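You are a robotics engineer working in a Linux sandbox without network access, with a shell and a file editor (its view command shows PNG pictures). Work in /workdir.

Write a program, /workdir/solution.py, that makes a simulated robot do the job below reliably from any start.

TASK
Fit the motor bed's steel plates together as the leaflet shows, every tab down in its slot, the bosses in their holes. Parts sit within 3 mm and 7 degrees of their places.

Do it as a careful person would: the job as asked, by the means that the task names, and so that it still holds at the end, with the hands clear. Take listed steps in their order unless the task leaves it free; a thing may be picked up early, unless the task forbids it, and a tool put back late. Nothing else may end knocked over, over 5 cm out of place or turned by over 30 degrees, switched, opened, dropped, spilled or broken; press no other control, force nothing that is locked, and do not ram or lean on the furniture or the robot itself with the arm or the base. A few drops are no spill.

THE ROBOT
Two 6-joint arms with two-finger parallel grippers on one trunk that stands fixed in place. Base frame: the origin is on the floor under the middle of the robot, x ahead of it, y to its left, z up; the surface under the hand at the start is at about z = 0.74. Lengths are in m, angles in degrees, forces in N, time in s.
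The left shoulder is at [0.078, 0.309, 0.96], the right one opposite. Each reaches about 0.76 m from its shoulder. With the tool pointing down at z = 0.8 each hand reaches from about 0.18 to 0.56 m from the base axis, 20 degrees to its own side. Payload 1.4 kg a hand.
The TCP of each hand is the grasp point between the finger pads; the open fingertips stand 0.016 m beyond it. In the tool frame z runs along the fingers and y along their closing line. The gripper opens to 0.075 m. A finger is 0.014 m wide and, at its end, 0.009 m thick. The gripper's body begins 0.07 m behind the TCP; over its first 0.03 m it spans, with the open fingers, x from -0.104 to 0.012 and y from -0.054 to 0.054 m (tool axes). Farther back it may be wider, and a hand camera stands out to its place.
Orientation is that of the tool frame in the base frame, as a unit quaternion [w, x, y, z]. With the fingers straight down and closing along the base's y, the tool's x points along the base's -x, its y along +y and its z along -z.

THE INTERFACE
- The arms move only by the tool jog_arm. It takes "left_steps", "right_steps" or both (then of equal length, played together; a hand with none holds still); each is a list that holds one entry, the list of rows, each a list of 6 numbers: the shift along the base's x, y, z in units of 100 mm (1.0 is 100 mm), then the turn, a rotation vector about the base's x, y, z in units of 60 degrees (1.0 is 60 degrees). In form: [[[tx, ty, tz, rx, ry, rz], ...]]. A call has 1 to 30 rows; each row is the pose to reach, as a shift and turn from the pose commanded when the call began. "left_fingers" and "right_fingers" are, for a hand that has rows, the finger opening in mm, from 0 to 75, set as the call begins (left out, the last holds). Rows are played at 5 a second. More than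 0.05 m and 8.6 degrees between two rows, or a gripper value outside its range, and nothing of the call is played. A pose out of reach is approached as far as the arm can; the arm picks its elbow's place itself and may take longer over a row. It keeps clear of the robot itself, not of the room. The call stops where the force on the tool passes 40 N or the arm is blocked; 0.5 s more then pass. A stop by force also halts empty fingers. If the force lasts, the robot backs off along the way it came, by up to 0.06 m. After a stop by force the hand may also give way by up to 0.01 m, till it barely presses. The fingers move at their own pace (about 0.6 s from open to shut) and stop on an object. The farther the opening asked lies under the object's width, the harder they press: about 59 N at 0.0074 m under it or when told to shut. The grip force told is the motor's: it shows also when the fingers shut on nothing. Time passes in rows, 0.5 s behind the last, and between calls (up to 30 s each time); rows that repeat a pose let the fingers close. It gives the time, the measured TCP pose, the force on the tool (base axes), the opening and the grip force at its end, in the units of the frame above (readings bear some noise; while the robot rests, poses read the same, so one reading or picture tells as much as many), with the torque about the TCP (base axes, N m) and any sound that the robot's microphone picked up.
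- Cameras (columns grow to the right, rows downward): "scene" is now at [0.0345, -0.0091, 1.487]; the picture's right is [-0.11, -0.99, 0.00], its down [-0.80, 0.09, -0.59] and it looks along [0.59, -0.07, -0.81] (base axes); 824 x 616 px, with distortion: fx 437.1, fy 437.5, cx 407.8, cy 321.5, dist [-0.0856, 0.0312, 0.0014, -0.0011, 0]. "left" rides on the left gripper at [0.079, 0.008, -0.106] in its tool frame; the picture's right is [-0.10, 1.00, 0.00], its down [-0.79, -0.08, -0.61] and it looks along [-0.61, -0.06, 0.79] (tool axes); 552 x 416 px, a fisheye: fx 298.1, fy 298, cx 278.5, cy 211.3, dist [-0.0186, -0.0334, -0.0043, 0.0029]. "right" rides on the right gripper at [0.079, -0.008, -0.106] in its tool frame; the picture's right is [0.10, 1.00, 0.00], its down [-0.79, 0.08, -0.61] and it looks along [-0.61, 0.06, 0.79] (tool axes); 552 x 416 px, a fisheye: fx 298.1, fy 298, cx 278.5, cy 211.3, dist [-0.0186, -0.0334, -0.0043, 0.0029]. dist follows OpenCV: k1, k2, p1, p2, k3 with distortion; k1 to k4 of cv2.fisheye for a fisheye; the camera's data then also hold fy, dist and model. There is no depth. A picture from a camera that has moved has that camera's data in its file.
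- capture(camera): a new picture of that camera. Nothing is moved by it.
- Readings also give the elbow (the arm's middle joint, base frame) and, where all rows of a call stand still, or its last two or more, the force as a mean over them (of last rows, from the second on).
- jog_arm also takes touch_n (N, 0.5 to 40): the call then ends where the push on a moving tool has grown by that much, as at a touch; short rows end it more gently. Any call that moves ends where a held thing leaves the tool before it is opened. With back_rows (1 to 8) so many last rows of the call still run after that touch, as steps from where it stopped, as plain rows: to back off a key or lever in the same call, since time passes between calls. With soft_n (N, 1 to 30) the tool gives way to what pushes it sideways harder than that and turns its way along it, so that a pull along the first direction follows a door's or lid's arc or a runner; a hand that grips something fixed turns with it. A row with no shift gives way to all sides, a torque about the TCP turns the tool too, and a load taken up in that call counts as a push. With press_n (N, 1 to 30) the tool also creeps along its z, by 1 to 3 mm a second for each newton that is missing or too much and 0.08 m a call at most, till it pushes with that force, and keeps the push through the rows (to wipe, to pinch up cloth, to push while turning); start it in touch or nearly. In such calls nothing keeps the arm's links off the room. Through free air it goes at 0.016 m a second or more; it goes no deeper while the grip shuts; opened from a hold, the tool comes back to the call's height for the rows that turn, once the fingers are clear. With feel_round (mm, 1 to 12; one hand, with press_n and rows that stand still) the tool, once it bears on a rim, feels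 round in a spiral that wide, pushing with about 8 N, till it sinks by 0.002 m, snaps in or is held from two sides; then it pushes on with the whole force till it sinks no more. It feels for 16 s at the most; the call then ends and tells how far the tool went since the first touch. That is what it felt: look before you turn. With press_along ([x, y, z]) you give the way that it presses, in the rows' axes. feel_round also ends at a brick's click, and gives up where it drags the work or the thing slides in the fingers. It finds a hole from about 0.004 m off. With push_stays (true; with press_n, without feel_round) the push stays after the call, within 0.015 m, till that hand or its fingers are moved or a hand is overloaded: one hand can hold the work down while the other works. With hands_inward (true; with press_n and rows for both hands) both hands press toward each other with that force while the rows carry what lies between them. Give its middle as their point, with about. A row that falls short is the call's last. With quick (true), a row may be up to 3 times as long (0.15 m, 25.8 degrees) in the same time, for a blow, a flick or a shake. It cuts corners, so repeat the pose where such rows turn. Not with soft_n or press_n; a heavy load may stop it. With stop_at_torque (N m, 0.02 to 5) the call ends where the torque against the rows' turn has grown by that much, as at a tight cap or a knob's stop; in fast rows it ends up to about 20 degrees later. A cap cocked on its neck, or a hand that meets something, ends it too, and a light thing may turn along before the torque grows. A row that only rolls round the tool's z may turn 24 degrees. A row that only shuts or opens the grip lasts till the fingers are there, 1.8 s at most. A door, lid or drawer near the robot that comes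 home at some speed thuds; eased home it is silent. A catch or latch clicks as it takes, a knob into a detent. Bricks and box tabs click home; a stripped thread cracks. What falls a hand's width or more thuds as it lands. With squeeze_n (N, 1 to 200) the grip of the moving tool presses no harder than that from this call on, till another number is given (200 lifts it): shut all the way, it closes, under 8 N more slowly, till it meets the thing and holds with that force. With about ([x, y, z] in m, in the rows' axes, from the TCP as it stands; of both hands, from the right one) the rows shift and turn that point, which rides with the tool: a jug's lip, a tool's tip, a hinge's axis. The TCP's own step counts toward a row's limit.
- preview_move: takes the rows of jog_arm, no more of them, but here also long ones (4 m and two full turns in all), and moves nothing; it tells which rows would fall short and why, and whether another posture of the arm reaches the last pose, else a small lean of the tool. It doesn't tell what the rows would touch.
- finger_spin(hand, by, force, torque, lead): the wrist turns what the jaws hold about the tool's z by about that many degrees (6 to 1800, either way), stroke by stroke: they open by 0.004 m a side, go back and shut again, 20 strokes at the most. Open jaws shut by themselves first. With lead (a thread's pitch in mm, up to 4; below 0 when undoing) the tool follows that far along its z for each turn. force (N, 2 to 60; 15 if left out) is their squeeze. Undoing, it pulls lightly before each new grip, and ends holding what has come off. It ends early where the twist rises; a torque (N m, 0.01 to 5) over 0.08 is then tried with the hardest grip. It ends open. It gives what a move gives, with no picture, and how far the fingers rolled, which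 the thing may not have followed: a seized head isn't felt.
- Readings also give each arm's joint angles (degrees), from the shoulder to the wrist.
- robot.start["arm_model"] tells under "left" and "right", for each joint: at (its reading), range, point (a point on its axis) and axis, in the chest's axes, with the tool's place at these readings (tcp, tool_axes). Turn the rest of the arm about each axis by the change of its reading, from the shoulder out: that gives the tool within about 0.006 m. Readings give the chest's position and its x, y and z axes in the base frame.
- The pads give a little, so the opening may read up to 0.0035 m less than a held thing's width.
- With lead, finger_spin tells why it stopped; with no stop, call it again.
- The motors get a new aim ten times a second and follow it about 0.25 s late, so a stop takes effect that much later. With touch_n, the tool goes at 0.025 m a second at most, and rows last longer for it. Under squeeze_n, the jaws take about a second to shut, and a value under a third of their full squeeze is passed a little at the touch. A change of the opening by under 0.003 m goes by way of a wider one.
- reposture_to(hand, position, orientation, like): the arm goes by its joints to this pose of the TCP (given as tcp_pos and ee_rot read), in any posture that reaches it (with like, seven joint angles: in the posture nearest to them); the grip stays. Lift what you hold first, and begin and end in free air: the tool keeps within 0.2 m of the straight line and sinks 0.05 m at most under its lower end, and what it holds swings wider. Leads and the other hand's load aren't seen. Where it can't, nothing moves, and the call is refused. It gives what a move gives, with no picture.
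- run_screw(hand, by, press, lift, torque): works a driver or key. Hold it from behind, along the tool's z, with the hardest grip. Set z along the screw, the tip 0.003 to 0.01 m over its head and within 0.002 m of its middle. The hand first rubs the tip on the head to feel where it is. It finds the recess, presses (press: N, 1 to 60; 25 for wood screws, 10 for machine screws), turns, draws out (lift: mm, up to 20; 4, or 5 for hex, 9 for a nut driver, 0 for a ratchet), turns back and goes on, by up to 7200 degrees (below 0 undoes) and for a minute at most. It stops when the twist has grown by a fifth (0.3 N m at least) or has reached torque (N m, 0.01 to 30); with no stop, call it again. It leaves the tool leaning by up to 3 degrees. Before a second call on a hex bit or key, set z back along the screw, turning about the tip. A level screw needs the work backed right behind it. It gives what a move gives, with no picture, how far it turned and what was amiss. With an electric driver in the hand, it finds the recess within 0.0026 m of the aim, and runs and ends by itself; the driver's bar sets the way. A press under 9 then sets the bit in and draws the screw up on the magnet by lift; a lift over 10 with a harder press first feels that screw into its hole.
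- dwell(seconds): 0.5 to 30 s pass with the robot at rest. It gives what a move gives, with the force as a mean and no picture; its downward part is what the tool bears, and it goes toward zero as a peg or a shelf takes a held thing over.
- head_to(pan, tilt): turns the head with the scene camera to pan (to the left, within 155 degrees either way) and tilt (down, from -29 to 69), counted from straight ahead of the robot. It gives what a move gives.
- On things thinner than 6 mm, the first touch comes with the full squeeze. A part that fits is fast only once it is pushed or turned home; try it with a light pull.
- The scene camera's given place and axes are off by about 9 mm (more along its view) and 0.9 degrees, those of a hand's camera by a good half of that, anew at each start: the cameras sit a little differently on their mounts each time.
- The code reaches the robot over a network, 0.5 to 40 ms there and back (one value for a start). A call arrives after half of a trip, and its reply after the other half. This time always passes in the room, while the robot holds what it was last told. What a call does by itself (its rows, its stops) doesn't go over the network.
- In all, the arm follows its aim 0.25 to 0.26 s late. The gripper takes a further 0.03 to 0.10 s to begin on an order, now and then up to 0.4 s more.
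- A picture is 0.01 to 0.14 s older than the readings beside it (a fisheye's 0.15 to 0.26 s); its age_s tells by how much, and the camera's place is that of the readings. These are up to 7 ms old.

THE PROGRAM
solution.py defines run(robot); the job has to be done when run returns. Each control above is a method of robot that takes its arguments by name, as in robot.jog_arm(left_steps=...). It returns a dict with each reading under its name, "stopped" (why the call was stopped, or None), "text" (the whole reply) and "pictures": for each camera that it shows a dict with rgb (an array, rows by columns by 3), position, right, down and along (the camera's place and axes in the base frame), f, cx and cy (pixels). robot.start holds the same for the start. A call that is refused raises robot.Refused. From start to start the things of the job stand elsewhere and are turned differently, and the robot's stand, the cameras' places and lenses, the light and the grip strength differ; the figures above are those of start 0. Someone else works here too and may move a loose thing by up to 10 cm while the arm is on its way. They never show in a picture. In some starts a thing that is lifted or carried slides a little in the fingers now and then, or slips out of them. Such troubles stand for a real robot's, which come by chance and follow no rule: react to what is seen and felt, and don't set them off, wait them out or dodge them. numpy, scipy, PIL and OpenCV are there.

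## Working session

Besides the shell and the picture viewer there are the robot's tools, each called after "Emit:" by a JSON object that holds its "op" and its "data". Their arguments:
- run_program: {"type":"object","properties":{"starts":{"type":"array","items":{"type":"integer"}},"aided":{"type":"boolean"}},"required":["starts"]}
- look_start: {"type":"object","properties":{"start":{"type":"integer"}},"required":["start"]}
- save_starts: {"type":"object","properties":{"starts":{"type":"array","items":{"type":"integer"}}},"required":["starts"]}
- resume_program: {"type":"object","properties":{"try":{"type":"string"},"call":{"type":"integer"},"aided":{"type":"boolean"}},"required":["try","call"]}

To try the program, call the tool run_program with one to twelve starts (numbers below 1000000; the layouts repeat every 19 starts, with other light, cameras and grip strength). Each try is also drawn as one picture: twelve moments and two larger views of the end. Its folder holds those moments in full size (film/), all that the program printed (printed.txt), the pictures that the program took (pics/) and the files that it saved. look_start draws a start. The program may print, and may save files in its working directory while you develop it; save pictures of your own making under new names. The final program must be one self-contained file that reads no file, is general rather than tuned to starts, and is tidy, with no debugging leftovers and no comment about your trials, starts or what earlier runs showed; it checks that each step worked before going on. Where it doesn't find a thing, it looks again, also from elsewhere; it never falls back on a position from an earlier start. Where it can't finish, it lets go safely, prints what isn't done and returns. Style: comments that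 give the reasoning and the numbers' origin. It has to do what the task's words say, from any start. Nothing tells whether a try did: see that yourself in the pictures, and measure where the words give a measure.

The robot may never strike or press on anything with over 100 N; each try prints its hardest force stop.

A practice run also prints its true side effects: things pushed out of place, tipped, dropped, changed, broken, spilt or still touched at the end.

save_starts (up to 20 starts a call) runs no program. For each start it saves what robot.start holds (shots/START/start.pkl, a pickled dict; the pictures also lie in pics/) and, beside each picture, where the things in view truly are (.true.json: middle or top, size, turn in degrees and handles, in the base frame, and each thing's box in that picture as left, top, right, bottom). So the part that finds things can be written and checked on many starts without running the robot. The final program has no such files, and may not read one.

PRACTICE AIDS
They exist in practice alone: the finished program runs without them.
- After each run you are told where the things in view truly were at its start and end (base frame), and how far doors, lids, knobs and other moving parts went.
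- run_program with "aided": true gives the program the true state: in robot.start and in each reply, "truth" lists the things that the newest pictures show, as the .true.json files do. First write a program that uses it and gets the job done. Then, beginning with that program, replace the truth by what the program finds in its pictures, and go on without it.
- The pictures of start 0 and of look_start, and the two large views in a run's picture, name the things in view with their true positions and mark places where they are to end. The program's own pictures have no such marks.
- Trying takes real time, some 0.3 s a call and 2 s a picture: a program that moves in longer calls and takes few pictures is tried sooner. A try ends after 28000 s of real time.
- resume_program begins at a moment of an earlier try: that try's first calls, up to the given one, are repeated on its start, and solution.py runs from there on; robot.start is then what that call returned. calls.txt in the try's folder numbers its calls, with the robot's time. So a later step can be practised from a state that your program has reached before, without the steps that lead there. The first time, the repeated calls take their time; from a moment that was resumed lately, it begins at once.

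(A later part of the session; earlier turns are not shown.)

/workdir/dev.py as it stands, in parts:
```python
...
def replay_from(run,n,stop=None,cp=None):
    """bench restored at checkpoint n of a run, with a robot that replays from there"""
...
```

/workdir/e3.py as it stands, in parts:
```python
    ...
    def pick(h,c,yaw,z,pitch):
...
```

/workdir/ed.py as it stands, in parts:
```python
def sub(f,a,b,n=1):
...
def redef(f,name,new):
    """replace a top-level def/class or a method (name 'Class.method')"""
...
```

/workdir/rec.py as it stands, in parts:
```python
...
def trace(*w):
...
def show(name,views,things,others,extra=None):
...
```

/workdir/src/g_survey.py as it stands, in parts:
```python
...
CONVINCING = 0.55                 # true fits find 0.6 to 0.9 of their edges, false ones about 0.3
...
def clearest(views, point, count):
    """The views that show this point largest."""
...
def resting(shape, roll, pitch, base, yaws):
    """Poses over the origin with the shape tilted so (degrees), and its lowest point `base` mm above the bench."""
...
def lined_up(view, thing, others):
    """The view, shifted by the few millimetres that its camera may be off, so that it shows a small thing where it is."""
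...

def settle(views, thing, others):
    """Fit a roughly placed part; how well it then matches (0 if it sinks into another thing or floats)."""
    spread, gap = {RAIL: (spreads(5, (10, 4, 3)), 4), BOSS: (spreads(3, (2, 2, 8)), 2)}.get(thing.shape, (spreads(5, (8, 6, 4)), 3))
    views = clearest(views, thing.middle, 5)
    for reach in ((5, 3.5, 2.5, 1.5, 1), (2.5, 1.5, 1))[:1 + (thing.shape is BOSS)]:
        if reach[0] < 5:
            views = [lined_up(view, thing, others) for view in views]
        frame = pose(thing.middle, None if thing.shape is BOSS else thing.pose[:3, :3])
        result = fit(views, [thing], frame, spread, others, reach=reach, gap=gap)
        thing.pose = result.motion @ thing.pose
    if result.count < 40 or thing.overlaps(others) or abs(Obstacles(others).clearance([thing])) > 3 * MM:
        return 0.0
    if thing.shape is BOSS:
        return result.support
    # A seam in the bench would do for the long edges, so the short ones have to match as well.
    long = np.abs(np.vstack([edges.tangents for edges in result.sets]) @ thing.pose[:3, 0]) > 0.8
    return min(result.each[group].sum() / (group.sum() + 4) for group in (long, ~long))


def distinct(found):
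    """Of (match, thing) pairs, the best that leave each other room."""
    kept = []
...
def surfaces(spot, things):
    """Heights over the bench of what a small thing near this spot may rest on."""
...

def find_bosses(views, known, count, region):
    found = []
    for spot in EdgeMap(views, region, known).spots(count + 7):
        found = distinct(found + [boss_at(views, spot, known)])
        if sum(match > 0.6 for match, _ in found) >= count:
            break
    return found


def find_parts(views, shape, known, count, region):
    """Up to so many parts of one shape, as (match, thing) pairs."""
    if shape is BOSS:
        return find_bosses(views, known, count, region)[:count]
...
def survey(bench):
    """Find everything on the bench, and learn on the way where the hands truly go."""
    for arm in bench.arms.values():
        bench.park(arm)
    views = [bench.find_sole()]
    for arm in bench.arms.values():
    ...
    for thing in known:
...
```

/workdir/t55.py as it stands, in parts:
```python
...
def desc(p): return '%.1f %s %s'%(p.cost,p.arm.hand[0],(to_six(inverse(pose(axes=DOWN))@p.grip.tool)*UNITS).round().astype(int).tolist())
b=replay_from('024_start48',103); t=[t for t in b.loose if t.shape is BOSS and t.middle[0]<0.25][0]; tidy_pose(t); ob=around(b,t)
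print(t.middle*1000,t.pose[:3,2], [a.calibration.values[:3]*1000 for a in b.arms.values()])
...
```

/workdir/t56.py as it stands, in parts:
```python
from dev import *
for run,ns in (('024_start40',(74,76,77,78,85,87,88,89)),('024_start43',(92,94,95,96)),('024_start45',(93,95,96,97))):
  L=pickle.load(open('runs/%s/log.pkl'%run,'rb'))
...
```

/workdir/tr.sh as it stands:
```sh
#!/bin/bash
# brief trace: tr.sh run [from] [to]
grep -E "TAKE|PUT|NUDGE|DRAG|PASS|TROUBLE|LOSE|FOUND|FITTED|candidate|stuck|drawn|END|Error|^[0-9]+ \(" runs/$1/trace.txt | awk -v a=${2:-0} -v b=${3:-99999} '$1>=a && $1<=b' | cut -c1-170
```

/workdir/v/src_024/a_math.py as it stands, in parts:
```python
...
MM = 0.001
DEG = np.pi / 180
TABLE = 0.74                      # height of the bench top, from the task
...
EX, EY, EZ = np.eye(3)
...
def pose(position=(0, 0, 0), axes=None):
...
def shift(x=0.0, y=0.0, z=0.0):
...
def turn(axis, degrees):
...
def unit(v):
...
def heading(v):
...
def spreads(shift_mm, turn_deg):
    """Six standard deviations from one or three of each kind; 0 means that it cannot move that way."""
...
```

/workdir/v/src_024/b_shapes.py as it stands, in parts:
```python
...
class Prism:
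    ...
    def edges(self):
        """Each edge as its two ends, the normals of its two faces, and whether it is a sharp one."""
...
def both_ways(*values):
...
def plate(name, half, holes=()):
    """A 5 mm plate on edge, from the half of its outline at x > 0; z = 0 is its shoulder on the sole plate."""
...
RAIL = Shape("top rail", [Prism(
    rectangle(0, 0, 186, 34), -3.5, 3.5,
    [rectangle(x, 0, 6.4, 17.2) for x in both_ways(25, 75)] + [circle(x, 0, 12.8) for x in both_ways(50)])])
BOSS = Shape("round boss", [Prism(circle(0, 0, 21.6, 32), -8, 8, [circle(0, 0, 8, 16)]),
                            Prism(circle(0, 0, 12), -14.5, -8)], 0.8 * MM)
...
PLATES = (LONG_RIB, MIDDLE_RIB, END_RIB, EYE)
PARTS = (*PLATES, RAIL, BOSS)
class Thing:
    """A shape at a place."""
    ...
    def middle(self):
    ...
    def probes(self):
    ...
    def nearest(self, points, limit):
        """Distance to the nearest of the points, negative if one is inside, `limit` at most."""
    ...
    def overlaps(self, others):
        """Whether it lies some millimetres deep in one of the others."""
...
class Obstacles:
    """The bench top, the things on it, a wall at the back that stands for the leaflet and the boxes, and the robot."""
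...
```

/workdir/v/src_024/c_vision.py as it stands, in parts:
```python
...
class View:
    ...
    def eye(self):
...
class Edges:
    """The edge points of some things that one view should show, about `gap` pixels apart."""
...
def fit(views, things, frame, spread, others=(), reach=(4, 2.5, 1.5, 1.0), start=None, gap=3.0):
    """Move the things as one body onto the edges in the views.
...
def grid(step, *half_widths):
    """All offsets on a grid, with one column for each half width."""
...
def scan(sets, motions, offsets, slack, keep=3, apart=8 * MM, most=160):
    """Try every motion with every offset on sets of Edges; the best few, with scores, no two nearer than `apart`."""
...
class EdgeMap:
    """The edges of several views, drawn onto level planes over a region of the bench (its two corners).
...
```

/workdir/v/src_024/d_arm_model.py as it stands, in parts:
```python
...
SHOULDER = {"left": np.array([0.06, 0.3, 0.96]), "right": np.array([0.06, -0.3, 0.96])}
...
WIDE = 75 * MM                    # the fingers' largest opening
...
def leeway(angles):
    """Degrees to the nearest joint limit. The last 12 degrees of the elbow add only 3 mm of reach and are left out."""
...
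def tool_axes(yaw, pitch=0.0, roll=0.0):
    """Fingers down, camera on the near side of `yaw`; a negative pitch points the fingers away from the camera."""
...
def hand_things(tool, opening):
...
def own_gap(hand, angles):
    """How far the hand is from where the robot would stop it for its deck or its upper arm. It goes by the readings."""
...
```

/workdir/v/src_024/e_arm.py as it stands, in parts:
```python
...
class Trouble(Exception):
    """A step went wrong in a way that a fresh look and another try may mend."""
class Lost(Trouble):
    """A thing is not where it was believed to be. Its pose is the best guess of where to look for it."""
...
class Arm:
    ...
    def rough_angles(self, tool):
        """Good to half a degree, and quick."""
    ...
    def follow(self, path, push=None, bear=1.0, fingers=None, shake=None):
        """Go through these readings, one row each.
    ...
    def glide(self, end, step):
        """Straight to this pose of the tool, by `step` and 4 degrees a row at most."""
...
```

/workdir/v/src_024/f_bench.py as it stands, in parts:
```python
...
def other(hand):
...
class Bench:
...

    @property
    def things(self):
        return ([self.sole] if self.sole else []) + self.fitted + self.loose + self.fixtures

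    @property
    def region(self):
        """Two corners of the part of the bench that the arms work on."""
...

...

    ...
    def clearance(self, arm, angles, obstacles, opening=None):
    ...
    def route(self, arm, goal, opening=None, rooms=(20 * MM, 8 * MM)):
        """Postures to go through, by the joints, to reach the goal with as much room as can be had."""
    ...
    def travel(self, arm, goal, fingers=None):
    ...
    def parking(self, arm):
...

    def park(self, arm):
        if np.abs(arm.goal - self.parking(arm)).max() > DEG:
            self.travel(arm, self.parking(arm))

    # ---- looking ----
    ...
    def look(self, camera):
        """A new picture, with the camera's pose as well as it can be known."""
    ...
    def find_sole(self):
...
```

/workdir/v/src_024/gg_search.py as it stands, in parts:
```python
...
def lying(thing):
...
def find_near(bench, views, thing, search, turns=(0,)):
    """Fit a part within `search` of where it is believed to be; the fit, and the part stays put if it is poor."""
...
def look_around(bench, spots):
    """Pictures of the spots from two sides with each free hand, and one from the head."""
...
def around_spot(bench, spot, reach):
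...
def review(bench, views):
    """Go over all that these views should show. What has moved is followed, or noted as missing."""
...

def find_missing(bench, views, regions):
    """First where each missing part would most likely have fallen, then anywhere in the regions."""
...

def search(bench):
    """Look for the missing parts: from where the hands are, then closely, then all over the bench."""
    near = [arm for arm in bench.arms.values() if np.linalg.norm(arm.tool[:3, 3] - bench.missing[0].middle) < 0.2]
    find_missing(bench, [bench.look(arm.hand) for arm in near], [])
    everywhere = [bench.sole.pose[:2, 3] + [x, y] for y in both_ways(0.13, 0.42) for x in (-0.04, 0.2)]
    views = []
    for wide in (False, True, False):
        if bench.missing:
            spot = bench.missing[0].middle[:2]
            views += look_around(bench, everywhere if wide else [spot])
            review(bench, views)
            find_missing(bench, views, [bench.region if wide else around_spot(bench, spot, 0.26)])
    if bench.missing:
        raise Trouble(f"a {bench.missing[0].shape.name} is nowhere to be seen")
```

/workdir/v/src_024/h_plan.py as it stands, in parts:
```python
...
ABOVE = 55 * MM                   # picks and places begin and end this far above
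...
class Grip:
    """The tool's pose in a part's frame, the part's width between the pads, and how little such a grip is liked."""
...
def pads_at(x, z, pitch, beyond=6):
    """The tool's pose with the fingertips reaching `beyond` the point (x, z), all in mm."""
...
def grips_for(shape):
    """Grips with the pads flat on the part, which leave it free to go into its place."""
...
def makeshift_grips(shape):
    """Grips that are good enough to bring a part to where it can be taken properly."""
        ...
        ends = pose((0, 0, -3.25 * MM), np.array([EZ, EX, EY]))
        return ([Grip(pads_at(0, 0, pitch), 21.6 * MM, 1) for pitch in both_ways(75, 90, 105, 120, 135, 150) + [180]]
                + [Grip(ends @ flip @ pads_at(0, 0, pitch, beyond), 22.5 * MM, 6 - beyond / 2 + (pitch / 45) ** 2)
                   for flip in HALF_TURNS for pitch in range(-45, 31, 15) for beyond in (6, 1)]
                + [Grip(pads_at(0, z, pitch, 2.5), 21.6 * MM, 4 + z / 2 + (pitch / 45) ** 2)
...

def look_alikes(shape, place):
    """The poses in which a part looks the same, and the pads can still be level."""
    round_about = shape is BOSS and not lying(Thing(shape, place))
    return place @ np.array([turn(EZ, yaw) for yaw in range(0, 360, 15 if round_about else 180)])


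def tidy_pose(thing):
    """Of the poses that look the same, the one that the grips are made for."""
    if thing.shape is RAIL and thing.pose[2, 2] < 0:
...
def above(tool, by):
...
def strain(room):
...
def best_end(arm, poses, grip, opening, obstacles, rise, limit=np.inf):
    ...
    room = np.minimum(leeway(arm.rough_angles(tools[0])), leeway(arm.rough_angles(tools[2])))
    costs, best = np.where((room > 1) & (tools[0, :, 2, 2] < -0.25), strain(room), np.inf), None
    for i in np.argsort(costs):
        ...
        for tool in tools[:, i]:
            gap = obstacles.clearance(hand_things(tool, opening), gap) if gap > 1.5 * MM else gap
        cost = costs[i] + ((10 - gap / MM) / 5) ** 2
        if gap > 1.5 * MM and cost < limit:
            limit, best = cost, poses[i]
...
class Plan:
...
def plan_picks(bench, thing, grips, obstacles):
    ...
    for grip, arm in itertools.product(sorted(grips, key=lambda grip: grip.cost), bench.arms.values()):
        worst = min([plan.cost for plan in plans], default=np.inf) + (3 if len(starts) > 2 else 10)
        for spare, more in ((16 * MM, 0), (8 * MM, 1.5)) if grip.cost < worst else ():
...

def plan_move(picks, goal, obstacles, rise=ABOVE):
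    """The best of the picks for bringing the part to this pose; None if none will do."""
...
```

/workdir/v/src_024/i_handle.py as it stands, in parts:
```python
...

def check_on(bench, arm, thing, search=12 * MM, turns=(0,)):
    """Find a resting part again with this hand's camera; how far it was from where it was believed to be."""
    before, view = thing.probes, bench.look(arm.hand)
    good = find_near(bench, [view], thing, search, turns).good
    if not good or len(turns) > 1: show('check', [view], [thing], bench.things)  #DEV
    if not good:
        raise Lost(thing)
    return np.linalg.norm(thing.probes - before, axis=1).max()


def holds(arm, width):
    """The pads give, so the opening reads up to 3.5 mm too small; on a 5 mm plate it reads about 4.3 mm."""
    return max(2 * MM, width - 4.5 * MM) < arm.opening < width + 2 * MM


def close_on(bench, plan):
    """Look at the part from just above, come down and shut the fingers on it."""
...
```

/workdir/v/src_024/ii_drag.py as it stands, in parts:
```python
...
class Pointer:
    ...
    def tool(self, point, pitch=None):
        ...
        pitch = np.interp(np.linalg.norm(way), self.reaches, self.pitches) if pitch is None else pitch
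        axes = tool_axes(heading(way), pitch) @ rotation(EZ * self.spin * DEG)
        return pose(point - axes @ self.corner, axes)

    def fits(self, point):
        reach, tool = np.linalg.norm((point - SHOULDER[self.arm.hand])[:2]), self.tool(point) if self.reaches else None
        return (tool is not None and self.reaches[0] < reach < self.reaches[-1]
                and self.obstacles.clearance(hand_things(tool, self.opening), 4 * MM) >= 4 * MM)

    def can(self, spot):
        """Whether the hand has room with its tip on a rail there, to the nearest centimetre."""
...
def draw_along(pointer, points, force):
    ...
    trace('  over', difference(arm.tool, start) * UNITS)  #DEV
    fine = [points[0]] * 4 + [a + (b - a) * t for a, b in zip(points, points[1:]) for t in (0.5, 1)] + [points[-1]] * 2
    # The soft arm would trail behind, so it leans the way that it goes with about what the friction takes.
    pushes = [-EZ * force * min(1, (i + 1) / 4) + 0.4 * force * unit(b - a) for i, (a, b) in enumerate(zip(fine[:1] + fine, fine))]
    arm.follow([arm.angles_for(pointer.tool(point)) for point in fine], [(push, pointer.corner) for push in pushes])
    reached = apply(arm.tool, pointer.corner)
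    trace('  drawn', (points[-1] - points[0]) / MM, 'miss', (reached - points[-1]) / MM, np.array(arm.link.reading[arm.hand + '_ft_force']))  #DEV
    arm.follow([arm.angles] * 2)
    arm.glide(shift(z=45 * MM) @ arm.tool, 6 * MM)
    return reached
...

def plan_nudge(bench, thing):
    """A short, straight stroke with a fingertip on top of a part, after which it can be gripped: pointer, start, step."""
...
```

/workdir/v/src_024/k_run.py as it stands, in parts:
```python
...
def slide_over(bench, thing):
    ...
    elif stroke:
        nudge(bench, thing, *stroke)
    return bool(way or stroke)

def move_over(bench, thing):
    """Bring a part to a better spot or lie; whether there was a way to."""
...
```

```bash
cd /workdir && python3 - <<'E'
from ed import *
# ---- finder
redef('g_survey.py','settle','''
def settle(views, thing, others):
    """Fit a roughly placed part; how well it then matches (0 if it sinks into another thing or floats)."""
    def fit_to(views, reach):
        result = fit(views, [thing], pose(thing.middle, None if thing.shape is BOSS else thing.pose[:3, :3]), spread, others,
                     reach=reach, gap=gap)
        thing.pose = result.motion @ thing.pose
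        return result
    spread, gap = {RAIL: (spreads(5, (10, 4, 3)), 4), BOSS: (spreads(3, (2, 2, 8)), 2)}.get(thing.shape, (spreads(5, (8, 6, 4)), 3))
    views = clearest(views, thing.middle, 5)
    result = fit_to(views, (5, 3.5, 2.5, 1.5, 1))
    if thing.shape is BOSS and len(views) > 1 and result.support > 0.3:
        result = fit_to([lined_up(view, thing, others) for view in views], (2.5, 1.5, 1))
    if result.count < 40 or thing.overlaps(others) or abs(Obstacles(others).clearance([thing])) > 3 * MM:
        return 0.0
    if thing.shape is BOSS:
        return result.support
    # A seam in the bench would do for the long edges, so the short ones have to match as well.
    long = np.abs(np.vstack([edges.tangents for edges in result.sets]) @ thing.pose[:3, 0]) > 0.8
    return min(result.each[group].sum() / (group.sum() + 4) for group in (long, ~long))
''')
redef('g_survey.py','boss_at','''
def boss_at(views, spot, known, reach=13 * MM, tries=3):
    """The likeliest boss near a spot, and how well it matches.

    It rests on its spigot, on its side, on the rims of both (which stand 4.8 mm out and 6.5 mm apart) or on its head.
    """
    views, offsets = clearest(views, np.r_[spot, TABLE + 12 * MM], 4), grid(1.5 * MM, reach, reach, 0)
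    near = [thing for thing in known if np.linalg.norm(thing.middle[:2] - spot) < thing.shape.radius + 0.12]
    best = (0.0, None)
    for tilt, yaws in ((0, [0]), (90, range(0, 360, 20)), (np.arctan2(6.5, 4.8) / DEG, range(0, 360, 20)), (180, [0])):
        hits = []
        for height in surfaces(spot, known):
            for place in resting(BOSS, 0, tilt, height / MM, yaws):
                boss = Thing(BOSS, shift(*spot) @ place)
                sets = [Edges(view, [boss], near, 2) for view in views]
                hits += [(score, motion @ boss.pose) for score, motion in scan(sets, [np.eye(4)], offsets, 1.0, 2, 3 * MM)]
        for _, place in sorted(hits, key=lambda hit: -hit[0])[:tries]:
            boss = Thing(BOSS, place)
            # A boss on its head looks much like one on its spigot, and is far less likely.
            best = max(best, (settle(views, boss, known) - 0.06 * (tilt == 180), boss), key=lambda entry: entry[0])
        if best[0] > 0.7:
            break
    return best
''')
redef('g_survey.py','find_bosses','''
def find_bosses(views, known, count, region):
    found = []
    for spot in EdgeMap(views, region, known).spots(count + 9):
        sure = [thing for match, thing in found if match > 0.62]
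        if len(sure) < count and all(np.linalg.norm(thing.middle[:2] - spot) > 25 * MM for thing in sure):
            found = distinct(found + [boss_at(views, spot, known)])
    # The glare on a lying boss draws the first fits aside, so the doubtful ones get many more.
    if sum(match > 0.62 for match, _ in found) < count:
        found += [boss_at(views, thing.middle[:2], known, 9 * MM, 12) for match, thing in found[:count + 1] if match <= 0.62]
    return distinct(found)
''')
redef('f_bench.py','Bench.region','''
    @property
    def region(self):
        """Two corners of the part of the bench that the arms work on. It ends about 5 cm in front of the sole plate."""
        return np.array([(self.edge - 0.04, -0.66), (self.wall, 0.66)])
''')
sub('f_bench.py','''    def park(self, arm):
        if np.abs(arm.goal - self.parking(arm)).max() > DEG:
            self.travel(arm, self.parking(arm))
''','''    def park(self, *arms):
        """Put these arms aside. An empty hand that is in the way of one of them goes first."""
        for arm in arms:
            if np.abs(arm.goal - self.parking(arm)).max() > DEG:
                second = self.arms[other(arm.hand)]
                if not second.held and not self.route(arm, self.parking(arm)):
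                    self.travel(second, self.parking(second))
                self.travel(arm, self.parking(arm))
''')
sub('g_survey.py','''    for arm in bench.arms.values():
        bench.park(arm)
    views = [bench.find_sole()]''','''    bench.park(*bench.arms.values())
    views = [bench.find_sole()]''')
sub('gg_search.py','''    for arm in bench.arms.values():
        bench.park(arm)
    try:''','''    bench.park(*bench.arms.values())
    try:''')
sub('k_run.py','''    for arm in bench.arms.values():
        bench.park(arm)
''','''    bench.park(*bench.arms.values())
''')
# ---- search fallback
redef('gg_search.py','find_missing','''
def find_missing(bench, views, regions, enough=CONVINCING):
    """First where each missing part would most likely have fallen, then anywhere in the regions."""
    def known(thing, place):
        thing.pose = place
        bench.missing.remove(thing)
        bench.loose.append(thing)
        trace('FOUND', thing.shape.name, thing.middle, thing.pose[2, :3])  #DEV
        show('found', clearest(views, thing.middle, 2), [thing], bench.things)  #DEV
    for thing in list(bench.missing):
        for guess in thing.likely:
            trial = Thing(thing.shape, guess)
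            result = find_near(bench, clearest(views, trial.middle, 3), trial, 14 * MM)
            if result.good and result.support > CONVINCING and not trial.overlaps(bench.things):
                known(thing, trial.pose)
                break
    for region, shape in itertools.product(regions, PARTS):
        wanted = [thing for thing in bench.missing if thing.shape is shape]
        for thing, (match, found) in zip(wanted, find_parts(views, shape, bench.things, len(wanted), region) if wanted else ()):
            trace('candidate', shape.name, found.middle, found.pose[2, :3], match)  #DEV
            if match > enough:
                known(thing, found.pose)
            elif match > 0.4:     # worth a closer look
                thing.pose = found.pose
''')
redef('gg_search.py','search','''
def search(bench):
    """Look for the missing parts: from where the hands are, then closely, then all over the bench.

    In the end a fair match will do, since the hand looks again from close by before it grips.
    """
    near = [arm for arm in bench.arms.values() if np.linalg.norm(arm.tool[:3, 3] - bench.missing[0].middle) < 0.2]
    find_missing(bench, [bench.look(arm.hand) for arm in near], [])
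    everywhere = [bench.sole.pose[:2, 3] + [x, y] for y in both_ways(0.13, 0.42) for x in (-0.04, 0.2)]
    views = []
    for wide, enough in ((False, CONVINCING), (True, CONVINCING), (False, 0.46)):
        if bench.missing:
            spot = bench.missing[0].middle[:2]
            views += look_around(bench, everywhere if wide else [spot])
            review(bench, views)
            find_missing(bench, views, [bench.region if wide else around_spot(bench, spot, 0.26)], enough)
    if bench.missing:
        raise Trouble(f"a {bench.missing[0].shape.name} is nowhere to be seen")
''')
redef('i_handle.py','check_on','''
def check_on(bench, arm, thing, search=12 * MM, turns=(0,)):
    """Find a resting part again with this hand's camera; how far it was from where it was believed to be."""
    before, view = thing.probes, bench.look(arm.hand)
    result = find_near(bench, [view], thing, search, turns)
    if not result.good or len(turns) > 1 or search > 20 * MM: show('check', [view], [thing], bench.things)  #DEV
    if thing.shape is BOSS and result.support < 0.62:      # it may have tipped or rolled
        match, boss = boss_at([view], thing.middle[:2], [t for t in bench.things if t is not thing], max(search, 21 * MM), 6)
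        if boss: trace('other lie?', match, boss.middle, boss.pose[:3, 2]); show('lie', [view], [boss], [t for t in bench.things if t is not thing])  #DEV
        if match > max(result.support + 0.06, CONVINCING):
            thing.pose = boss.pose
            return np.inf
    if not result.good:
        raise Lost(thing)
    return np.linalg.norm(thing.probes - before, axis=1).max()
''')
# ---- grips
sub('h_plan.py','''        return ([Grip(pads_at(0, 0, pitch), 21.6 * MM, 1) for pitch in both_ways(75, 90, 105, 120, 135, 150) + [180]]
                + [Grip(ends @ flip @ pads_at(0, 0, pitch, beyond), 22.5 * MM, 6 - beyond / 2 + (pitch / 45) ** 2)
                   for flip in HALF_TURNS for pitch in range(-45, 31, 15) for beyond in (6, 1)]''','''        return ([Grip(pads_at(0, 0, pitch, beyond), 21.6 * MM, 2.5 - beyond / 4)
                 for pitch in both_ways(*range(66, 155, 8)) + [180] for beyond in (6, 2)]
                + [Grip(ends @ flip @ turn(EX, skew) @ pads_at(0, 0, pitch, beyond), (22.5 + abs(skew) / 6) * MM,
                        6 - beyond / 2 + (pitch / 45) ** 2 + abs(skew) / 6)
                   for flip in HALF_TURNS for pitch in range(-45, 31, 15) for beyond, skew in ((6, 0), (1, 0), (2, 14), (2, -14))]''')
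redef('h_plan.py','look_alikes','''
def look_alikes(shape, place):
    """The poses in which a part looks the same, and the pads can still be about level."""
    yaws = (0, 180)
    if shape is BOSS:
        yaws = [yaw + more for yaw in yaws for more in (0, 14, -14)] if lying(Thing(shape, place)) else range(0, 360, 15)
    return place @ np.array([turn(EZ, yaw) for yaw in yaws])
''')
sub('h_plan.py','''    costs, best = np.where((room > 1) & (tools[0, :, 2, 2] < -0.25), strain(room), np.inf), None''','''    costs = np.where((room > 1) & (tools[0, :, 2, 2] < -0.25), strain(room) + 8 * tools[0, :, 2, 1] ** 2, np.inf)
    best = None''')
sub('h_plan.py','(3 if len(starts) > 2 else 10)','(3 if len(starts) > 6 else 10)')
# ---- pointer, sweep
redef('ii_drag.py','Pointer.__init__','''
    def __init__(self, arm, spin, obstacles, near, steepest=-15, swing=0):
        self.arm, self.spin, self.swing, self.obstacles, self.known = arm, spin, swing, obstacles, {}
        self.opening, flattest = (WIDE, -84) if abs(spin) == 90 else (0, -66)
        self.corner = np.array([0 if self.opening else 7 * MM, -np.sign(spin) * (9 * MM + self.opening / 2), 16 * MM])
        # For each reach, the pitch is as steep as the joints allow.
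        reaches, pitches = np.arange(0.3, 0.8, 0.003), np.arange(steepest, flattest, -1)
        outward = unit((near - SHOULDER[arm.hand]) * [1, 1, 0])
        tools = np.array([[self.tool(near, pitch) for pitch in pitches]] * len(reaches))
        tools[..., :3, 3] += (reaches - (near - SHOULDER[arm.hand]) @ outward)[:, None, None] * outward
        able = leeway(arm.rough_angles(tools)) > np.interp(reaches, (0.66, 0.76 if self.opening else 0.73), (12, 0.5))[:, None]
        self.reaches, self.pitches = reaches[able.any(1)], pitches[able.argmax(1)[able.any(1)]]
''')
sub('ii_drag.py','tool_axes(heading(way), pitch) @','tool_axes(heading(way) + self.swing, pitch) @')
redef('ii_drag.py','Pointer.fits','''
    def fits(self, point):
        reach = np.linalg.norm((point - SHOULDER[self.arm.hand])[:2])
        return (len(self.reaches) > 0 and self.reaches[0] < reach < self.reaches[-1]
                and self.obstacles.clearance(hand_things(self.tool(point), self.opening), 4 * MM) >= 4 * MM)
''')
sub('ii_drag.py','''    pushes = [-EZ * force * min(1, (i + 1) / 4) + 0.4 * force * unit(b - a) for i, (a, b) in enumerate(zip(fine[:1] + fine, fine))]
''','''    ways = [unit(b - a) for a, b in zip(fine[:1] + fine, fine)]
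    pushes = [force * (0.1 * sum(ways[max(i - 3, 0):i + 1]) - EZ * min(1, (i + 1) / 4)) for i in range(len(fine))]
''')
sub('ii_drag.py','''+ [points[-1]] * 2
''','''+ [points[-1]] * 4
''')
sub('ii_drag.py','''    arm.follow([arm.angles] * 2)
    arm.glide(shift(z=45 * MM) @ arm.tool, 6 * MM)''','''    arm.follow([arm.angles] * 3, [(pushes[-1] * share, pointer.corner) for share in (0.5, 0, 0)])
    arm.glide(shift(z=45 * MM) @ arm.tool, 6 * MM)''')
redef('ii_drag.py','plan_nudge','''
def strokes(thing, obstacles):
    """Straight strokes of a fingertip that move a part: the pointer, its start, its way, and how far it goes before it tells."""
    low, top = np.r_[thing.middle[:2], thing.probes[:, 2].min() + 5 * MM], thing.middle + 3 * MM * EZ
    ways = [np.array([np.cos(a), np.sin(a), 0]) for a in np.arange(12) * np.pi / 6]
    for arm in thing.arms:
        pass
''')
s=open('src/ii_drag.py').read(); s=s[:s.index('def strokes(')]
s+='''class Stroke:
    """A fingertip comes down at `start` with `force` (N) and goes straight along `way`; after `idle` the part moves too."""

    def __init__(self, cost, pointer, start, way, force, idle=0.0, length=0.0):
        self.cost, self.pointer, self.start, self.way, self.force, self.idle, self.length = cost, pointer, start, way, force, idle, length


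def strokes(bench, thing, obstacles):
    """A flat part is drawn by its top. So can a boss be, but it tips over; it stays up if pushed low with a finger's side."""
    ways = [np.array([np.cos(a), np.sin(a), 0]) for a in np.arange(12) * np.pi / 6]
    for arm, side in itertools.product(bench.arms.values(), (1, -1)):
        if thing.shape is BOSS:
            foot, top = (np.r_[thing.middle[:2], z] for z in (thing.probes[:, 2].min() + 5 * MM, thing.probes[:, 2].max()))
            for swing in (0, 12, 24, 36):
                pointer = Pointer(arm, 90 * side, obstacles, foot, -56, -swing * side)
                way, _, ahead = pointer.tool(foot, -89.9)[:3, :3].T
                yield Stroke(0, pointer, foot + (ahead * 8 - way * 28) * MM, way, 3, 10 * MM)
            pointer = Pointer(arm, 90 * side, obstacles, top, -76)
            yield from (Stroke(6, pointer, top - way * 6 * MM, way, 5) for way in ways)
        elif abs(thing.pose[2, 2 if thing.shape is RAIL else 1]) > 0.7:
            for spin in (45, 90):
                pointer = Pointer(arm, spin * side, obstacles, thing.middle + 3 * MM * EZ)
                yield from (Stroke(spin / 90, pointer, thing.middle + 3 * MM * EZ, way, 10) for way in ways)


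def plan_nudge(bench, thing):
    """The best short stroke after which the part can be gripped; None if there is none."""
    shape, obstacles, best = thing.shape, around(bench, thing), Stroke(16, None, None, None, 0)

    @functools.lru_cache(maxsize=None)
    def pick_cost(*step):
        there = Thing(shape, pose(step) @ thing.pose)
        picks = plan_picks(bench, there, grips_for(shape) + makeshift_grips(shape), obstacles)
        return picks[0].cost if picks else np.inf
    for stroke in sorted(strokes(bench, thing, obstacles), key=lambda stroke: stroke.cost):
        for centimetres in range(12):
            length = centimetres * 10 * MM
            step, cost = stroke.way * max(length - stroke.idle, 0), stroke.cost + 30 * length
            there = Thing(shape, pose(step) @ thing.pose)
            if cost > best.cost or not stroke.pointer.fits(stroke.start + stroke.way * length) or length > stroke.idle and (
                    there.overlaps(obstacles.things) or there.probes[:, 0].min() < min(bench.edge, thing.probes[:, 0].min())):
                break
            if centimetres in (5, 8, 11):     # it is to do also if the part stops a little short
                cost += max(pick_cost(*step), pick_cost(*(0.8 * step)))
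                if cost < best.cost:
                    best = Stroke(cost, stroke.pointer, stroke.start, stroke.way, stroke.force, stroke.idle, length)
    return best if best.pointer else None


def nudge(bench, thing, stroke):
    pointer = stroke.pointer
    trace('NUDGE', thing.shape.name, pointer.arm.hand, pointer.spin, pointer.swing, stroke.start, stroke.way * stroke.length, stroke.force)  #DEV
    start = point_at(bench, pointer, thing, stroke.start)
    reached = draw_along(pointer, [start + stroke.way * length for length in np.linspace(0, stroke.length, 11)], stroke.force)
    thing.pose, thing.balks = shift(*(reached - start - stroke.way * stroke.idle)[:2]) @ thing.pose, 0
    check_on(bench, pointer.arm, thing, 30 * MM, (0,) if thing.shape is BOSS else range(-24, 25, 4))
'''
open('src/ii_drag.py','w').write(s)
sub('k_run.py','nudge(bench, thing, *stroke)','nudge(bench, thing, stroke)')
E
cat > t57.py <<'E'
from dev import *
for run,cp in (('024_start40',72),('024_start43',88),('024_start45',89),('024_start48',103)):
    b=replay_from(run,cp)
    for t in b.loose:
        if t.shape is BOSS and not 0.25<t.middle[0]<0.72:
            t0=time.time(); picks=plan_picks(b,t,grips_for(BOSS)+makeshift_grips(BOSS),around(b,t)); s=None if picks else plan_nudge(b,t)
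            print(run,t.middle*1000,[round(p.cost,1) for p in picks[:3]],s and (round(s.cost,1),s.pointer.arm.hand,s.pointer.spin,s.pointer.swing,s.force,(s.way*s.length*1000).round(),np.interp(np.linalg.norm((s.start-SHOULDER[s.pointer.arm.hand])[:2]),s.pointer.reaches,s.pointer.pitches)),'%.0fs'%(time.time()-t0))
            if picks: p=plan_laying(b,picks,place_for(b,t)); print('  lay',p and (p.cost,p.goal[:3,3],p.goal[2,2],plan_fitting(b,t,place_for(b,t),p.goal).cost))
E
python3 t57.py
```

```text
024_start40 [736.33 -69.81 751.08] [] (np.float64(9.0), 'right', -90, 0, 5, array([-50.,   0.,   0.]), np.float64(-76.0)) 31s
024_start40 [731.75  28.01 751.86] [] (np.float64(5.2), 'left', -90, 0, 3, array([ -41., -102.,   -0.]), np.float64(-63.41978335371841)) 19s
024_start43 [734.86 -84.52 752.24] [] (np.float64(9.4), 'left', -90, 0, 5, array([-25., -43.,   0.]), np.float64(-77.84910743183333)) 26s
024_start45 [ 818.51 -238.08  751.72] [] (np.float64(10.6), 'right', 90, 0, 5, array([-110.,    0.,    0.]), np.float64(-78.01458711140494)) 20s
024_start48 [210.4  -80.99 750.02] [] None 9s
```

```bash
cd /workdir && cat > t58.py <<'E'
from dev import *
b=replay_from('024_start48',103); t=[t for t in b.loose if t.shape is BOSS and t.middle[0]<0.25][0]; tidy_pose(t); ob=around(b,t); arm=b.arms['right']
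rows=[]
for g in makeshift_grips(BOSS):
    for st in look_alikes(BOSS,t.pose):
        tool=st@g.tool
        if tool[2,2]>-0.25: continue
        T=[above(tool,z) for z in (3*MM,27*MM,55*MM)]; A=[arm.rough_angles(x) for x in T]; room=min(leeway(a) for a in A)
        if room<1: continue
        og=min(own_gap('right',a) for a in A+[arm.rough_angles(shift(z=-15*MM)@T[0])]); gap=min(ob.clearance(hand_things(x,g.width+8*MM)) for x in T)
        rows.append((round(min(og/MM-2,gap/MM),1),round(og/MM),round(gap/MM,1),round(room),round(g.cost,1),tool[:3,2].round(2),tool[:3,1].round(2)))
for r in sorted(rows,key=lambda r:-r[0])[:6]: print(*r)
print([ (z,Thing(BOSS,shift(z=z*MM)@t.pose).overlaps(ob.things)) for z in (5,10,15,25)], [(o.shape.name,round(o.nearest(t.probes,0.05)/MM)) for o in ob.things if o.nearest(t.probes,0.05)<0.05])
b=replay_from('024_start43',88); t=[t for t in b.loose if t.shape is BOSS and t.middle[0]>0.72][0]; ob=around(b,t)
for s in strokes(b,t,ob):
    if s.force==3 and s.pointer.arm.hand=='right':
        n=[s.pointer.fits(s.start+s.way*l*0.01) for l in range(12)]; print(s.pointer.spin,s.pointer.swing,s.way.round(2),s.pointer.reaches[-1:],''.join('.x'[int(i)] for i in n),[round(ob.clearance([h])/MM,1) for h in hand_things(s.pointer.tool(s.start),WIDE)])
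print([(o.shape.name,o.middle.round(3)) for o in ob.things if np.linalg.norm(o.middle-t.middle)<0.25])
E
python3 t58.py
```

```text
0.6 14 0.6 31 2.0 [-0.41  0.05 -0.91] [0.12 0.99 0.  ]
0.3 8 0.3 21 8.3 [-0.09  0.72 -0.68] [-0.96  0.11  0.25]
0.1 20 0.1 47 7.3 [-0.22  0.26 -0.94] [-0.97  0.06  0.25]
-0.0 10 -0.0 30 8.3 [-0.12  0.54 -0.83] [-0.95  0.17  0.25]
0.0 16 0.0 44 7.8 [-0.19  0.31 -0.93] [-0.95  0.17  0.25]
0.0 16 0.0 34 7.4 [-0.19  0.5  -0.84] [-0.97  0.06  0.25]
[(5, False), (10, False), (15, False), (25, False)] [('sole plate', 14)]
90 0 [-0.3   0.95 -0.  ] [0.76] xxxxxx...... [25.0, np.float64(5.5), 25.0, 25.0]
90 -12 [-0.1  1.  -0. ] [0.77] xxxxxxxxx... [25.0, np.float64(5.8), 25.0, 25.0]
90 -24 [ 0.11  0.99 -0.  ] [0.76] xxxxxx...... [25.0, np.float64(4.4), 25.0, 25.0]
90 -36 [ 0.31  0.95 -0.  ] [0.75] ............ [25.0, np.float64(1.5), np.float64(24.0), 25.0]
-90 0 [ 0.3  -0.95 -0.  ] [0.76] .....xxxxxxx [np.float64(0.0), 25.0, np.float64(22.3), 25.0]
-90 12 [ 0.5  -0.87 -0.  ] [0.77] ......xxx..x [np.float64(1.5), 25.0, 25.0, 25.0]
-90 24 [ 0.67 -0.75 -0.  ] [0.76] ............ [np.float64(0.4), 25.0, 25.0, 25.0]
-90 36 [ 0.81 -0.59 -0.  ] [0.75] ............ [np.float64(-6.7), 25.0, np.float64(7.8), 25.0]
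[('lifting eye', array([ 0.58, -0.22,  0.78])), ('round boss', array([ 0.67, -0.29,  0.75])), ('round boss', array([ 0.62, -0.15,  0.75])), ('round boss', array([0.61, 0.  , 0.75])), ('leaflet', array([ 0.89, -0.05,  0.87])), ('rail rest', array([0.66, 0.11, 0.75])), ('boss block', array([ 0.68, -0.13,  0.75]))]
```

```bash
cd /workdir && python3 - <<'E'
from ed import *
sub('ii_drag.py','-56, -swing * side)','-56, swing * side)')
sub('h_plan.py','''[Grip(pads_at(0, 0, pitch, beyond), 21.6 * MM, 2.5 - beyond / 4)
                 for pitch in both_ways(*range(66, 155, 8)) + [180] for beyond in (6, 2)]''','''[Grip(pads_at(0, z, pitch, beyond), 21.6 * MM, 4 - beyond / 2 + abs(z) / 4)
                 for pitch in both_ways(*range(66, 155, 8)) + [180] for z, beyond in ((0, 6), (0, 2), (4, 2), (-4, 2))]''')
E
python3 t57.py
```

```text
024_start40 [736.33 -69.81 751.08] [] (np.float64(7.7), 'right', -90, -12, 3, array([  9., -79.,  -0.]), np.float64(-66.8437738166482)) 22s
024_start40 [731.75  28.01 751.86] [] (np.float64(5.2), 'left', -90, 0, 3, array([ -41., -102.,   -0.]), np.float64(-63.41978335371841)) 9s
024_start43 [734.86 -84.52 752.24] [] (np.float64(9.4), 'left', -90, 0, 5, array([-25., -43.,   0.]), np.float64(-77.84910743183333)) 24s
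024_start45 [ 818.51 -238.08  751.72] [] (np.float64(10.6), 'right', 90, 0, 5, array([-110.,    0.,    0.]), np.float64(-78.01458711140494)) 18s
024_start48 [210.4  -80.99 750.02] [] None 9s
```

```bash
cd /workdir && cat >> t58.py <<'E'
for s in strokes(b,t,ob):
    if s.force==3 and s.pointer.arm.hand=='right' and s.pointer.spin==90:
        for l in (0.04,0.07):
            th=Thing(BOSS,pose(s.way*l)@t.pose); print(s.pointer.swing,l,[round(p.cost,1) for p in plan_picks(b,th,grips_for(BOSS)+makeshift_grips(BOSS),ob)[:2]])
E
python3 t58.py
```

```text
0.7 10 0.7 31 4.0 [-0.41  0.05 -0.91] [0.12 0.99 0.  ]
0.6 14 0.6 31 3.0 [-0.41  0.05 -0.91] [0.12 0.99 0.  ]
0.6 18 0.6 30 4.0 [-0.41  0.05 -0.91] [0.12 0.99 0.  ]
0.3 8 0.3 21 8.3 [-0.09  0.72 -0.68] [-0.96  0.11  0.25]
0.1 20 0.1 47 7.3 [-0.22  0.26 -0.94] [-0.97  0.06  0.25]
-0.0 10 -0.0 30 8.3 [-0.12  0.54 -0.83] [-0.95  0.17  0.25]
[(5, False), (10, False), (15, False), (25, False)] [('sole plate', 14)]
90 0 [-0.3   0.95 -0.  ] [0.76] xxxxxx...... [25.0, np.float64(5.5), 25.0, 25.0]
90 12 [-0.5   0.87 -0.  ] [0.74] ............ [25.0, np.float64(1.0), np.float64(19.4), 25.0]
90 24 [-0.67  0.75 -0.  ] [0.71] ............ [25.0, np.float64(-5.6), np.float64(4.4), 25.0]
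90 36 [-0.81  0.59 -0.  ] [0.68] ............ [25.0, np.float64(-3.3), np.float64(-1.0), np.float64(23.5)]
-90 0 [ 0.3  -0.95 -0.  ] [0.76] .....xxxxxxx [np.float64(0.0), 25.0, np.float64(22.3), 25.0]
-90 -12 [ 0.1 -1.  -0. ] [0.74] ..........xx [np.float64(-2.0), 25.0, np.float64(18.6), 25.0]
-90 -24 [-0.11 -0.99 -0.  ] [0.71] ............ [np.float64(-10.8), 25.0, np.float64(0.9), 25.0]
-90 -36 [-0.31 -0.95 -0.  ] [0.68] ............ [np.float64(-9.0), 25.0, np.float64(3.6), 25.0]
[('lifting eye', array([ 0.58, -0.22,  0.78])), ('round boss', array([ 0.67, -0.29,  0.75])), ('round boss', array([ 0.62, -0.15,  0.75])), ('round boss', array([0.61, 0.  , 0.75])), ('leaflet', array([ 0.89, -0.05,  0.87])), ('rail rest', array([0.66, 0.11, 0.75])), ('boss block', array([ 0.68, -0.13,  0.75]))]
0 0.04 []
0 0.07 [np.float64(10.6)]
12 0.04 [np.float64(9.7)]
12 0.07 [np.float64(6.8), np.float64(7.9)]
24 0.04 [np.float64(6.6), np.float64(6.8)]
24 0.07 []
36 0.04 []
36 0.07 []
```

```bash
cd /workdir && python3 - <<'E'
from ed import *
sub('h_plan.py','((0, 6), (0, 2), (4, 2), (-4, 2))]','((0, 6), (0, 2), (4, 2), (-4, 2), (0, 0))]')
sub('h_plan.py','''            gap = obstacles.clearance(hand_things(tool, opening), gap) if gap > 1.5 * MM else gap
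        cost = costs[i] + ((10 - gap / MM) / 5) ** 2
        if gap > 1.5 * MM and cost < limit:''','''            gap = obstacles.clearance(hand_things(tool, opening), gap) if gap > 0.5 * MM else gap
        cost = costs[i] + ((10 - gap / MM) / 5) ** 2 + 4 * max(0, 1.5 - gap / MM)
        if gap > 0.5 * MM and cost < limit:''')
sub('h_plan.py','''def plan_move(picks''','''def any_picks(bench, thing, obstacles):
    return plan_picks(bench, thing, grips_for(thing.shape) + makeshift_grips(thing.shape), obstacles)


def hindrances(bench, thing):
    """The fewest rails and bosses without which the part could be taken up with ease."""
    movable = [part for part in bench.loose if part is not thing and part.shape not in PLATES and part.moves < 9]
    picks = any_picks(bench, thing, Obstacles([other for other in bench.things if other not in movable + [thing]], bench.wall))

    def hit_by(pick):
        tools = [above(pick.start @ pick.grip.tool, z) for z in (3 * MM, ABOVE / 2, ABOVE)]
        movers = [mover for tool in tools for mover in hand_things(tool, pick.grip.width + pick.spare)]
        movers += [Thing(thing.shape, shift(z=z) @ thing.pose) for z in (8 * MM, 16 * MM)]
        return [part for part in movable if Obstacles([part], floor=0).clearance(movers) < 3 * MM]
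    return min((hit_by(pick) for pick in picks[:8] if pick.cost < 10), key=len, default=[])


def plan_move(picks''')
sub('ii_drag.py','''        there = Thing(shape, pose(step) @ thing.pose)
        picks = plan_picks(bench, there, grips_for(shape) + makeshift_grips(shape), obstacles)
''','''        picks = any_picks(bench, Thing(shape, pose(step) @ thing.pose), obstacles)
''')
redef('k_run.py','move_over','''
def move_over(bench, thing, first=True):
    """Bring a part to a better spot or lie, or first one that hinders that; whether there was a way to."""
    thing.moves += 1
    picks = any_picks(bench, thing, around(bench, thing))
    if picks and picks[0].cost + 4 * thing.balks < 12:
        return lift_over(bench, thing, picks) or slide_over(bench, thing)
    return (first and any(move_over(bench, part, False) for part in hindrances(bench, thing))
            or slide_over(bench, thing) or lift_over(bench, thing, picks))
''')
E
cat t36.py; cat > t57.py <<'E'
from dev import *
for run,cp in (('024_start40',72),('024_start43',88),('024_start45',89),('024_start48',103)):
    b=replay_from(run,cp)
    for t in b.loose:
        if t.shape is BOSS and not 0.25<t.middle[0]<0.72:
            t0=time.time(); picks=any_picks(b,t,around(b,t))
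            print(run,t.middle*1000,[round(p.cost,1) for p in picks[:3]],[(h.shape.name,h.middle) for h in hindrances(b,t)],'%.0fs'%(time.time()-t0))
            if picks: p=plan_laying(b,picks,place_for(b,t)); print('  lay',p and (p.cost,p.goal[:3,3],p.goal[2,2],plan_fitting(b,t,place_for(b,t),p.goal).cost))
E
python3 t57.py
```

```text
# dry run of the whole job's planning: take/put_down/drag/set_in just teleport
exec(open('t30.py').read().split('if __name__')[0])
def d(p): return '%s%s%d:%.0f'%(p.thing.shape.name[-4].upper(),p.arm.hand[0],-round(np.arctan2(p.grip.tool[0,2],-p.grip.tool[2,2])/DEG),p.cost)
def take(b,p):
    p.thing.pose=p.start; p.arm.held=p.thing; p.arm.grip=inverse(p.grip.tool); p.thing.tried.append((p.arm.hand,p.grip.tool))
    if p.thing.shape not in PLATES or p.cost>4: out.append(d(p))
def put_down(b,arm,goal): t=arm.held; t.pose=goal; arm.held=None; out[-1]+='>%.2f,%.2f%s'%(*goal[:2,3],'L'*int(lying(t)))
def set_in(b,arm,home):
    t=arm.held; t.pose=home; arm.held=None; assert accept(b,t,home)
    if len(b.fitted) in (1,8): out.append('|')
def drag(b,t,pointer,path): t.pose=trailing(path[:11][-1]); out.append('DRAG%s%d/%d'%(pointer.arm.hand[0],pointer.spin,len(path)))
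def nudge(b,t,pointer,start,step): t.pose=pose(step)@t.pose; out.append('NUDGE%s%d %s'%(pointer.arm.hand[0],pointer.spin,step))
for s in map(int,sys.argv[1:]):
    b=fake_bench(s); t0=time.process_time(); out=[]
    try:
        for n in range(40):
            if open_places(b): next_step(b)
    except Trouble as e: out.append('FAIL %s %s'%(e,[(t.middle.round(2),int(lying(t))) for t in b.loose]))
    print(s,*out,'%.0fs'%(time.process_time()-t0),flush=True)
024_start40 [736.33 -69.81 751.08] [np.float64(15.7)] [] 2s
  lay (np.float64(15.683710851462065), array([ 0.42, -0.12,  0.75]), np.float64(1.0), np.float64(1.1429893328663245))
024_start40 [731.75  28.01 751.86] [] [] 1s
024_start43 [734.86 -84.52 752.24] [] [('round boss', array([ 0.63, -0.15,  0.75]))] 2s
024_start45 [ 818.51 -238.08  751.72] [] [] 0s
024_start48 [210.4  -80.99 750.02] [np.float64(6.3), np.float64(9.2), np.float64(10.1)] [] 22s
  lay (np.float64(12.593729399504538), array([0.38, 0.21, 0.75]), np.float64(6.123233995736766e-17), np.float64(5.79222783161117))
```

```bash
cd /workdir && cat runs/02[34]_*/trace.txt | grep misfit | python3 -c "
import sys,re,numpy as np
R=[]
for l in sys.stdin:
    m=re.search(r'^\d+\s+(.*?) \[.*\] ([\d.]+) (\d+) misfit \[(\S+) (\S+)\]',l)
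    if m: R.append((m[1],float(m[2]),int(m[3]),float(m[4]),float(m[5])))
for n in sorted(set(r[0] for r in R)):
    A=np.array([r[1:] for r in R if r[0]==n]); print(n,len(A),'high max %.1f p99 %.1f aside max %.1f'%(A[:,2].max(),np.percentile(A[:,2],99),A[:,3].max()),'low support',np.sum((A[:,1]>100)&(A[:,0]<0.42)),'min',A[A[:,1]>100,0].min())
"; cat runs/024_*/trace.txt | grep FITTED | awk '{print $2,$3,$(NF-1)}' | sort | awk '{k=$1" "$2; if(!(k in m)||$3<m[k])m[k]=$3} END{for(k in m)print k,m[k]}'; grep -c stuck runs/024_*/trace.txt | tr '\n' ' '; ./tr.sh 024_start47 0 140;  ./tr.sh 024_start49 0 140
```

```text
lifting eye 139 high max 0.6 p99 0.5 aside max 0.8 low support 0 min 0.57
long rib 309 high max 1.9 p99 1.5 aside max 1.2 low support 0 min 0.53
round boss 76 high max 1.1 p99 1.1 aside max 1.4 low support 0 min 0.61
sloped end rib 192 high max 2.5 p99 1.7 aside max 1.0 low support 0 min 0.62
square middle rib 249 high max 1.1 p99 0.9 aside max 1.3 low support 0 min 0.63
top rail 90 high max 2.9 p99 2.1 aside max 1.6 low support 0 min 0.58
FITTED long 0.64
FITTED top 0.65
FITTED round 0.63
FITTED sloped 0.67
FITTED lifting 0.58
FITTED square 0.63
runs/024_start38/trace.txt:0 runs/024_start39/trace.txt:2 runs/024_start40/trace.txt:0 runs/024_start41/trace.txt:3 runs/024_start43/trace.txt:0 runs/024_start45/trace.txt:0 runs/024_start47/trace.txt:0 runs/024_start48/trace.txt:0 runs/024_start49/trace.txt:2 runs/024_start51/trace.txt:1 46 (top rail [0.697 0.123 0.744] 0.72) (top rail [0.569 -0.078 0.754] 0.70)
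46 (round boss [0.390 0.048 0.759] 0.80) (round boss [0.373 0.122 0.759] 0.80) (round boss [0.306 -0.134 0.750] 0.53) (round boss [0.275 -0.566 0.753] 0.46)
60 candidate round boss [0.312 -0.012 0.751] [-1.00 -0.00 0.02] 0.58
60 FOUND round boss [0.312 -0.012 0.751] [-1.00 -0.00 0.02]
60 candidate round boss [0.306 -0.135 0.751] [-1.00 -0.00 -0.01] 0.56
60 FOUND round boss [0.306 -0.135 0.751] [-1.00 -0.00 -0.01]
60 TAKE round boss right -0.07 21.60 [0.00 0.00 -10.50 0.00 0.00 0.00]
67 PUT round boss [0.444 -0.390 0.754] [0.00 0.00 1.00]
75 TAKE round boss right 0.33 21.60 [5.00 0.00 -11.86 0.00 -30.00 0.00]
82 PUT round boss [0.414 -0.480 0.754] [0.00 0.00 1.00]
91 TAKE top rail left 3.66 34.00 [7.66 0.00 -12.65 0.00 -50.00 0.00]
98 PUT top rail [0.444 0.480 0.743] [0.00 0.00 1.00]
99 TROUBLE the top rail slipped out of the fingers
99 LOSE top rail [0.597 -0.048 0.874]
117 FOUND top rail [0.568 -0.077 0.755] [0.04 0.01 1.00]
117 TAKE top rail left 3.94 34.00 [16.43 0.00 -13.76 0.00 -40.00 0.00]
124 PUT top rail [0.444 0.480 0.743] [0.00 0.00 1.00]
132 DRAG left -45 [694.64 197.90 37.59 -999.29] [729.08 341.05 -100.72 -994.91]
137   drawn [34.83 143.41 -0.47] miss [-1.48 -11.14 -5.04] [-0.70 -1.20 9.80]
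140 DRAG left 45 [731.14 328.08 24.22 -999.71] [598.42 339.56 706.74 -707.47]
45 (top rail [0.376 -0.032 0.751] 0.80) (top rail [0.655 -0.016 0.751] 0.70)
45 (round boss [0.418 -0.190 0.759] 0.78) (round boss [0.557 -0.226 0.751] 0.71) (round boss [0.689 -0.298 0.752] 0.70) (round boss [0.669 0.167 0.751] 0.65)
45 TAKE round boss right -0.08 21.60 [0.00 0.00 -10.50 0.00 0.00 0.00]
52 PUT round boss [0.449 -0.270 0.754] [0.00 0.00 1.00]
61 TAKE top rail left 3.58 34.00 [1.74 0.00 -13.97 0.00 -10.00 0.00]
68 PUT top rail [0.449 0.420 0.743] [0.00 0.00 1.00]
77 TAKE long rib right -0.06 5.00 [0.00 0.00 -45.00 0.00 0.00 0.00]
108 FITTED long rib [0.39 -0.30 -0.28 -0.75 -0.12 -0.13] 0.67 562
110 TAKE long rib right -0.06 5.00 [0.00 0.00 -45.00 0.00 0.00 0.00]
```

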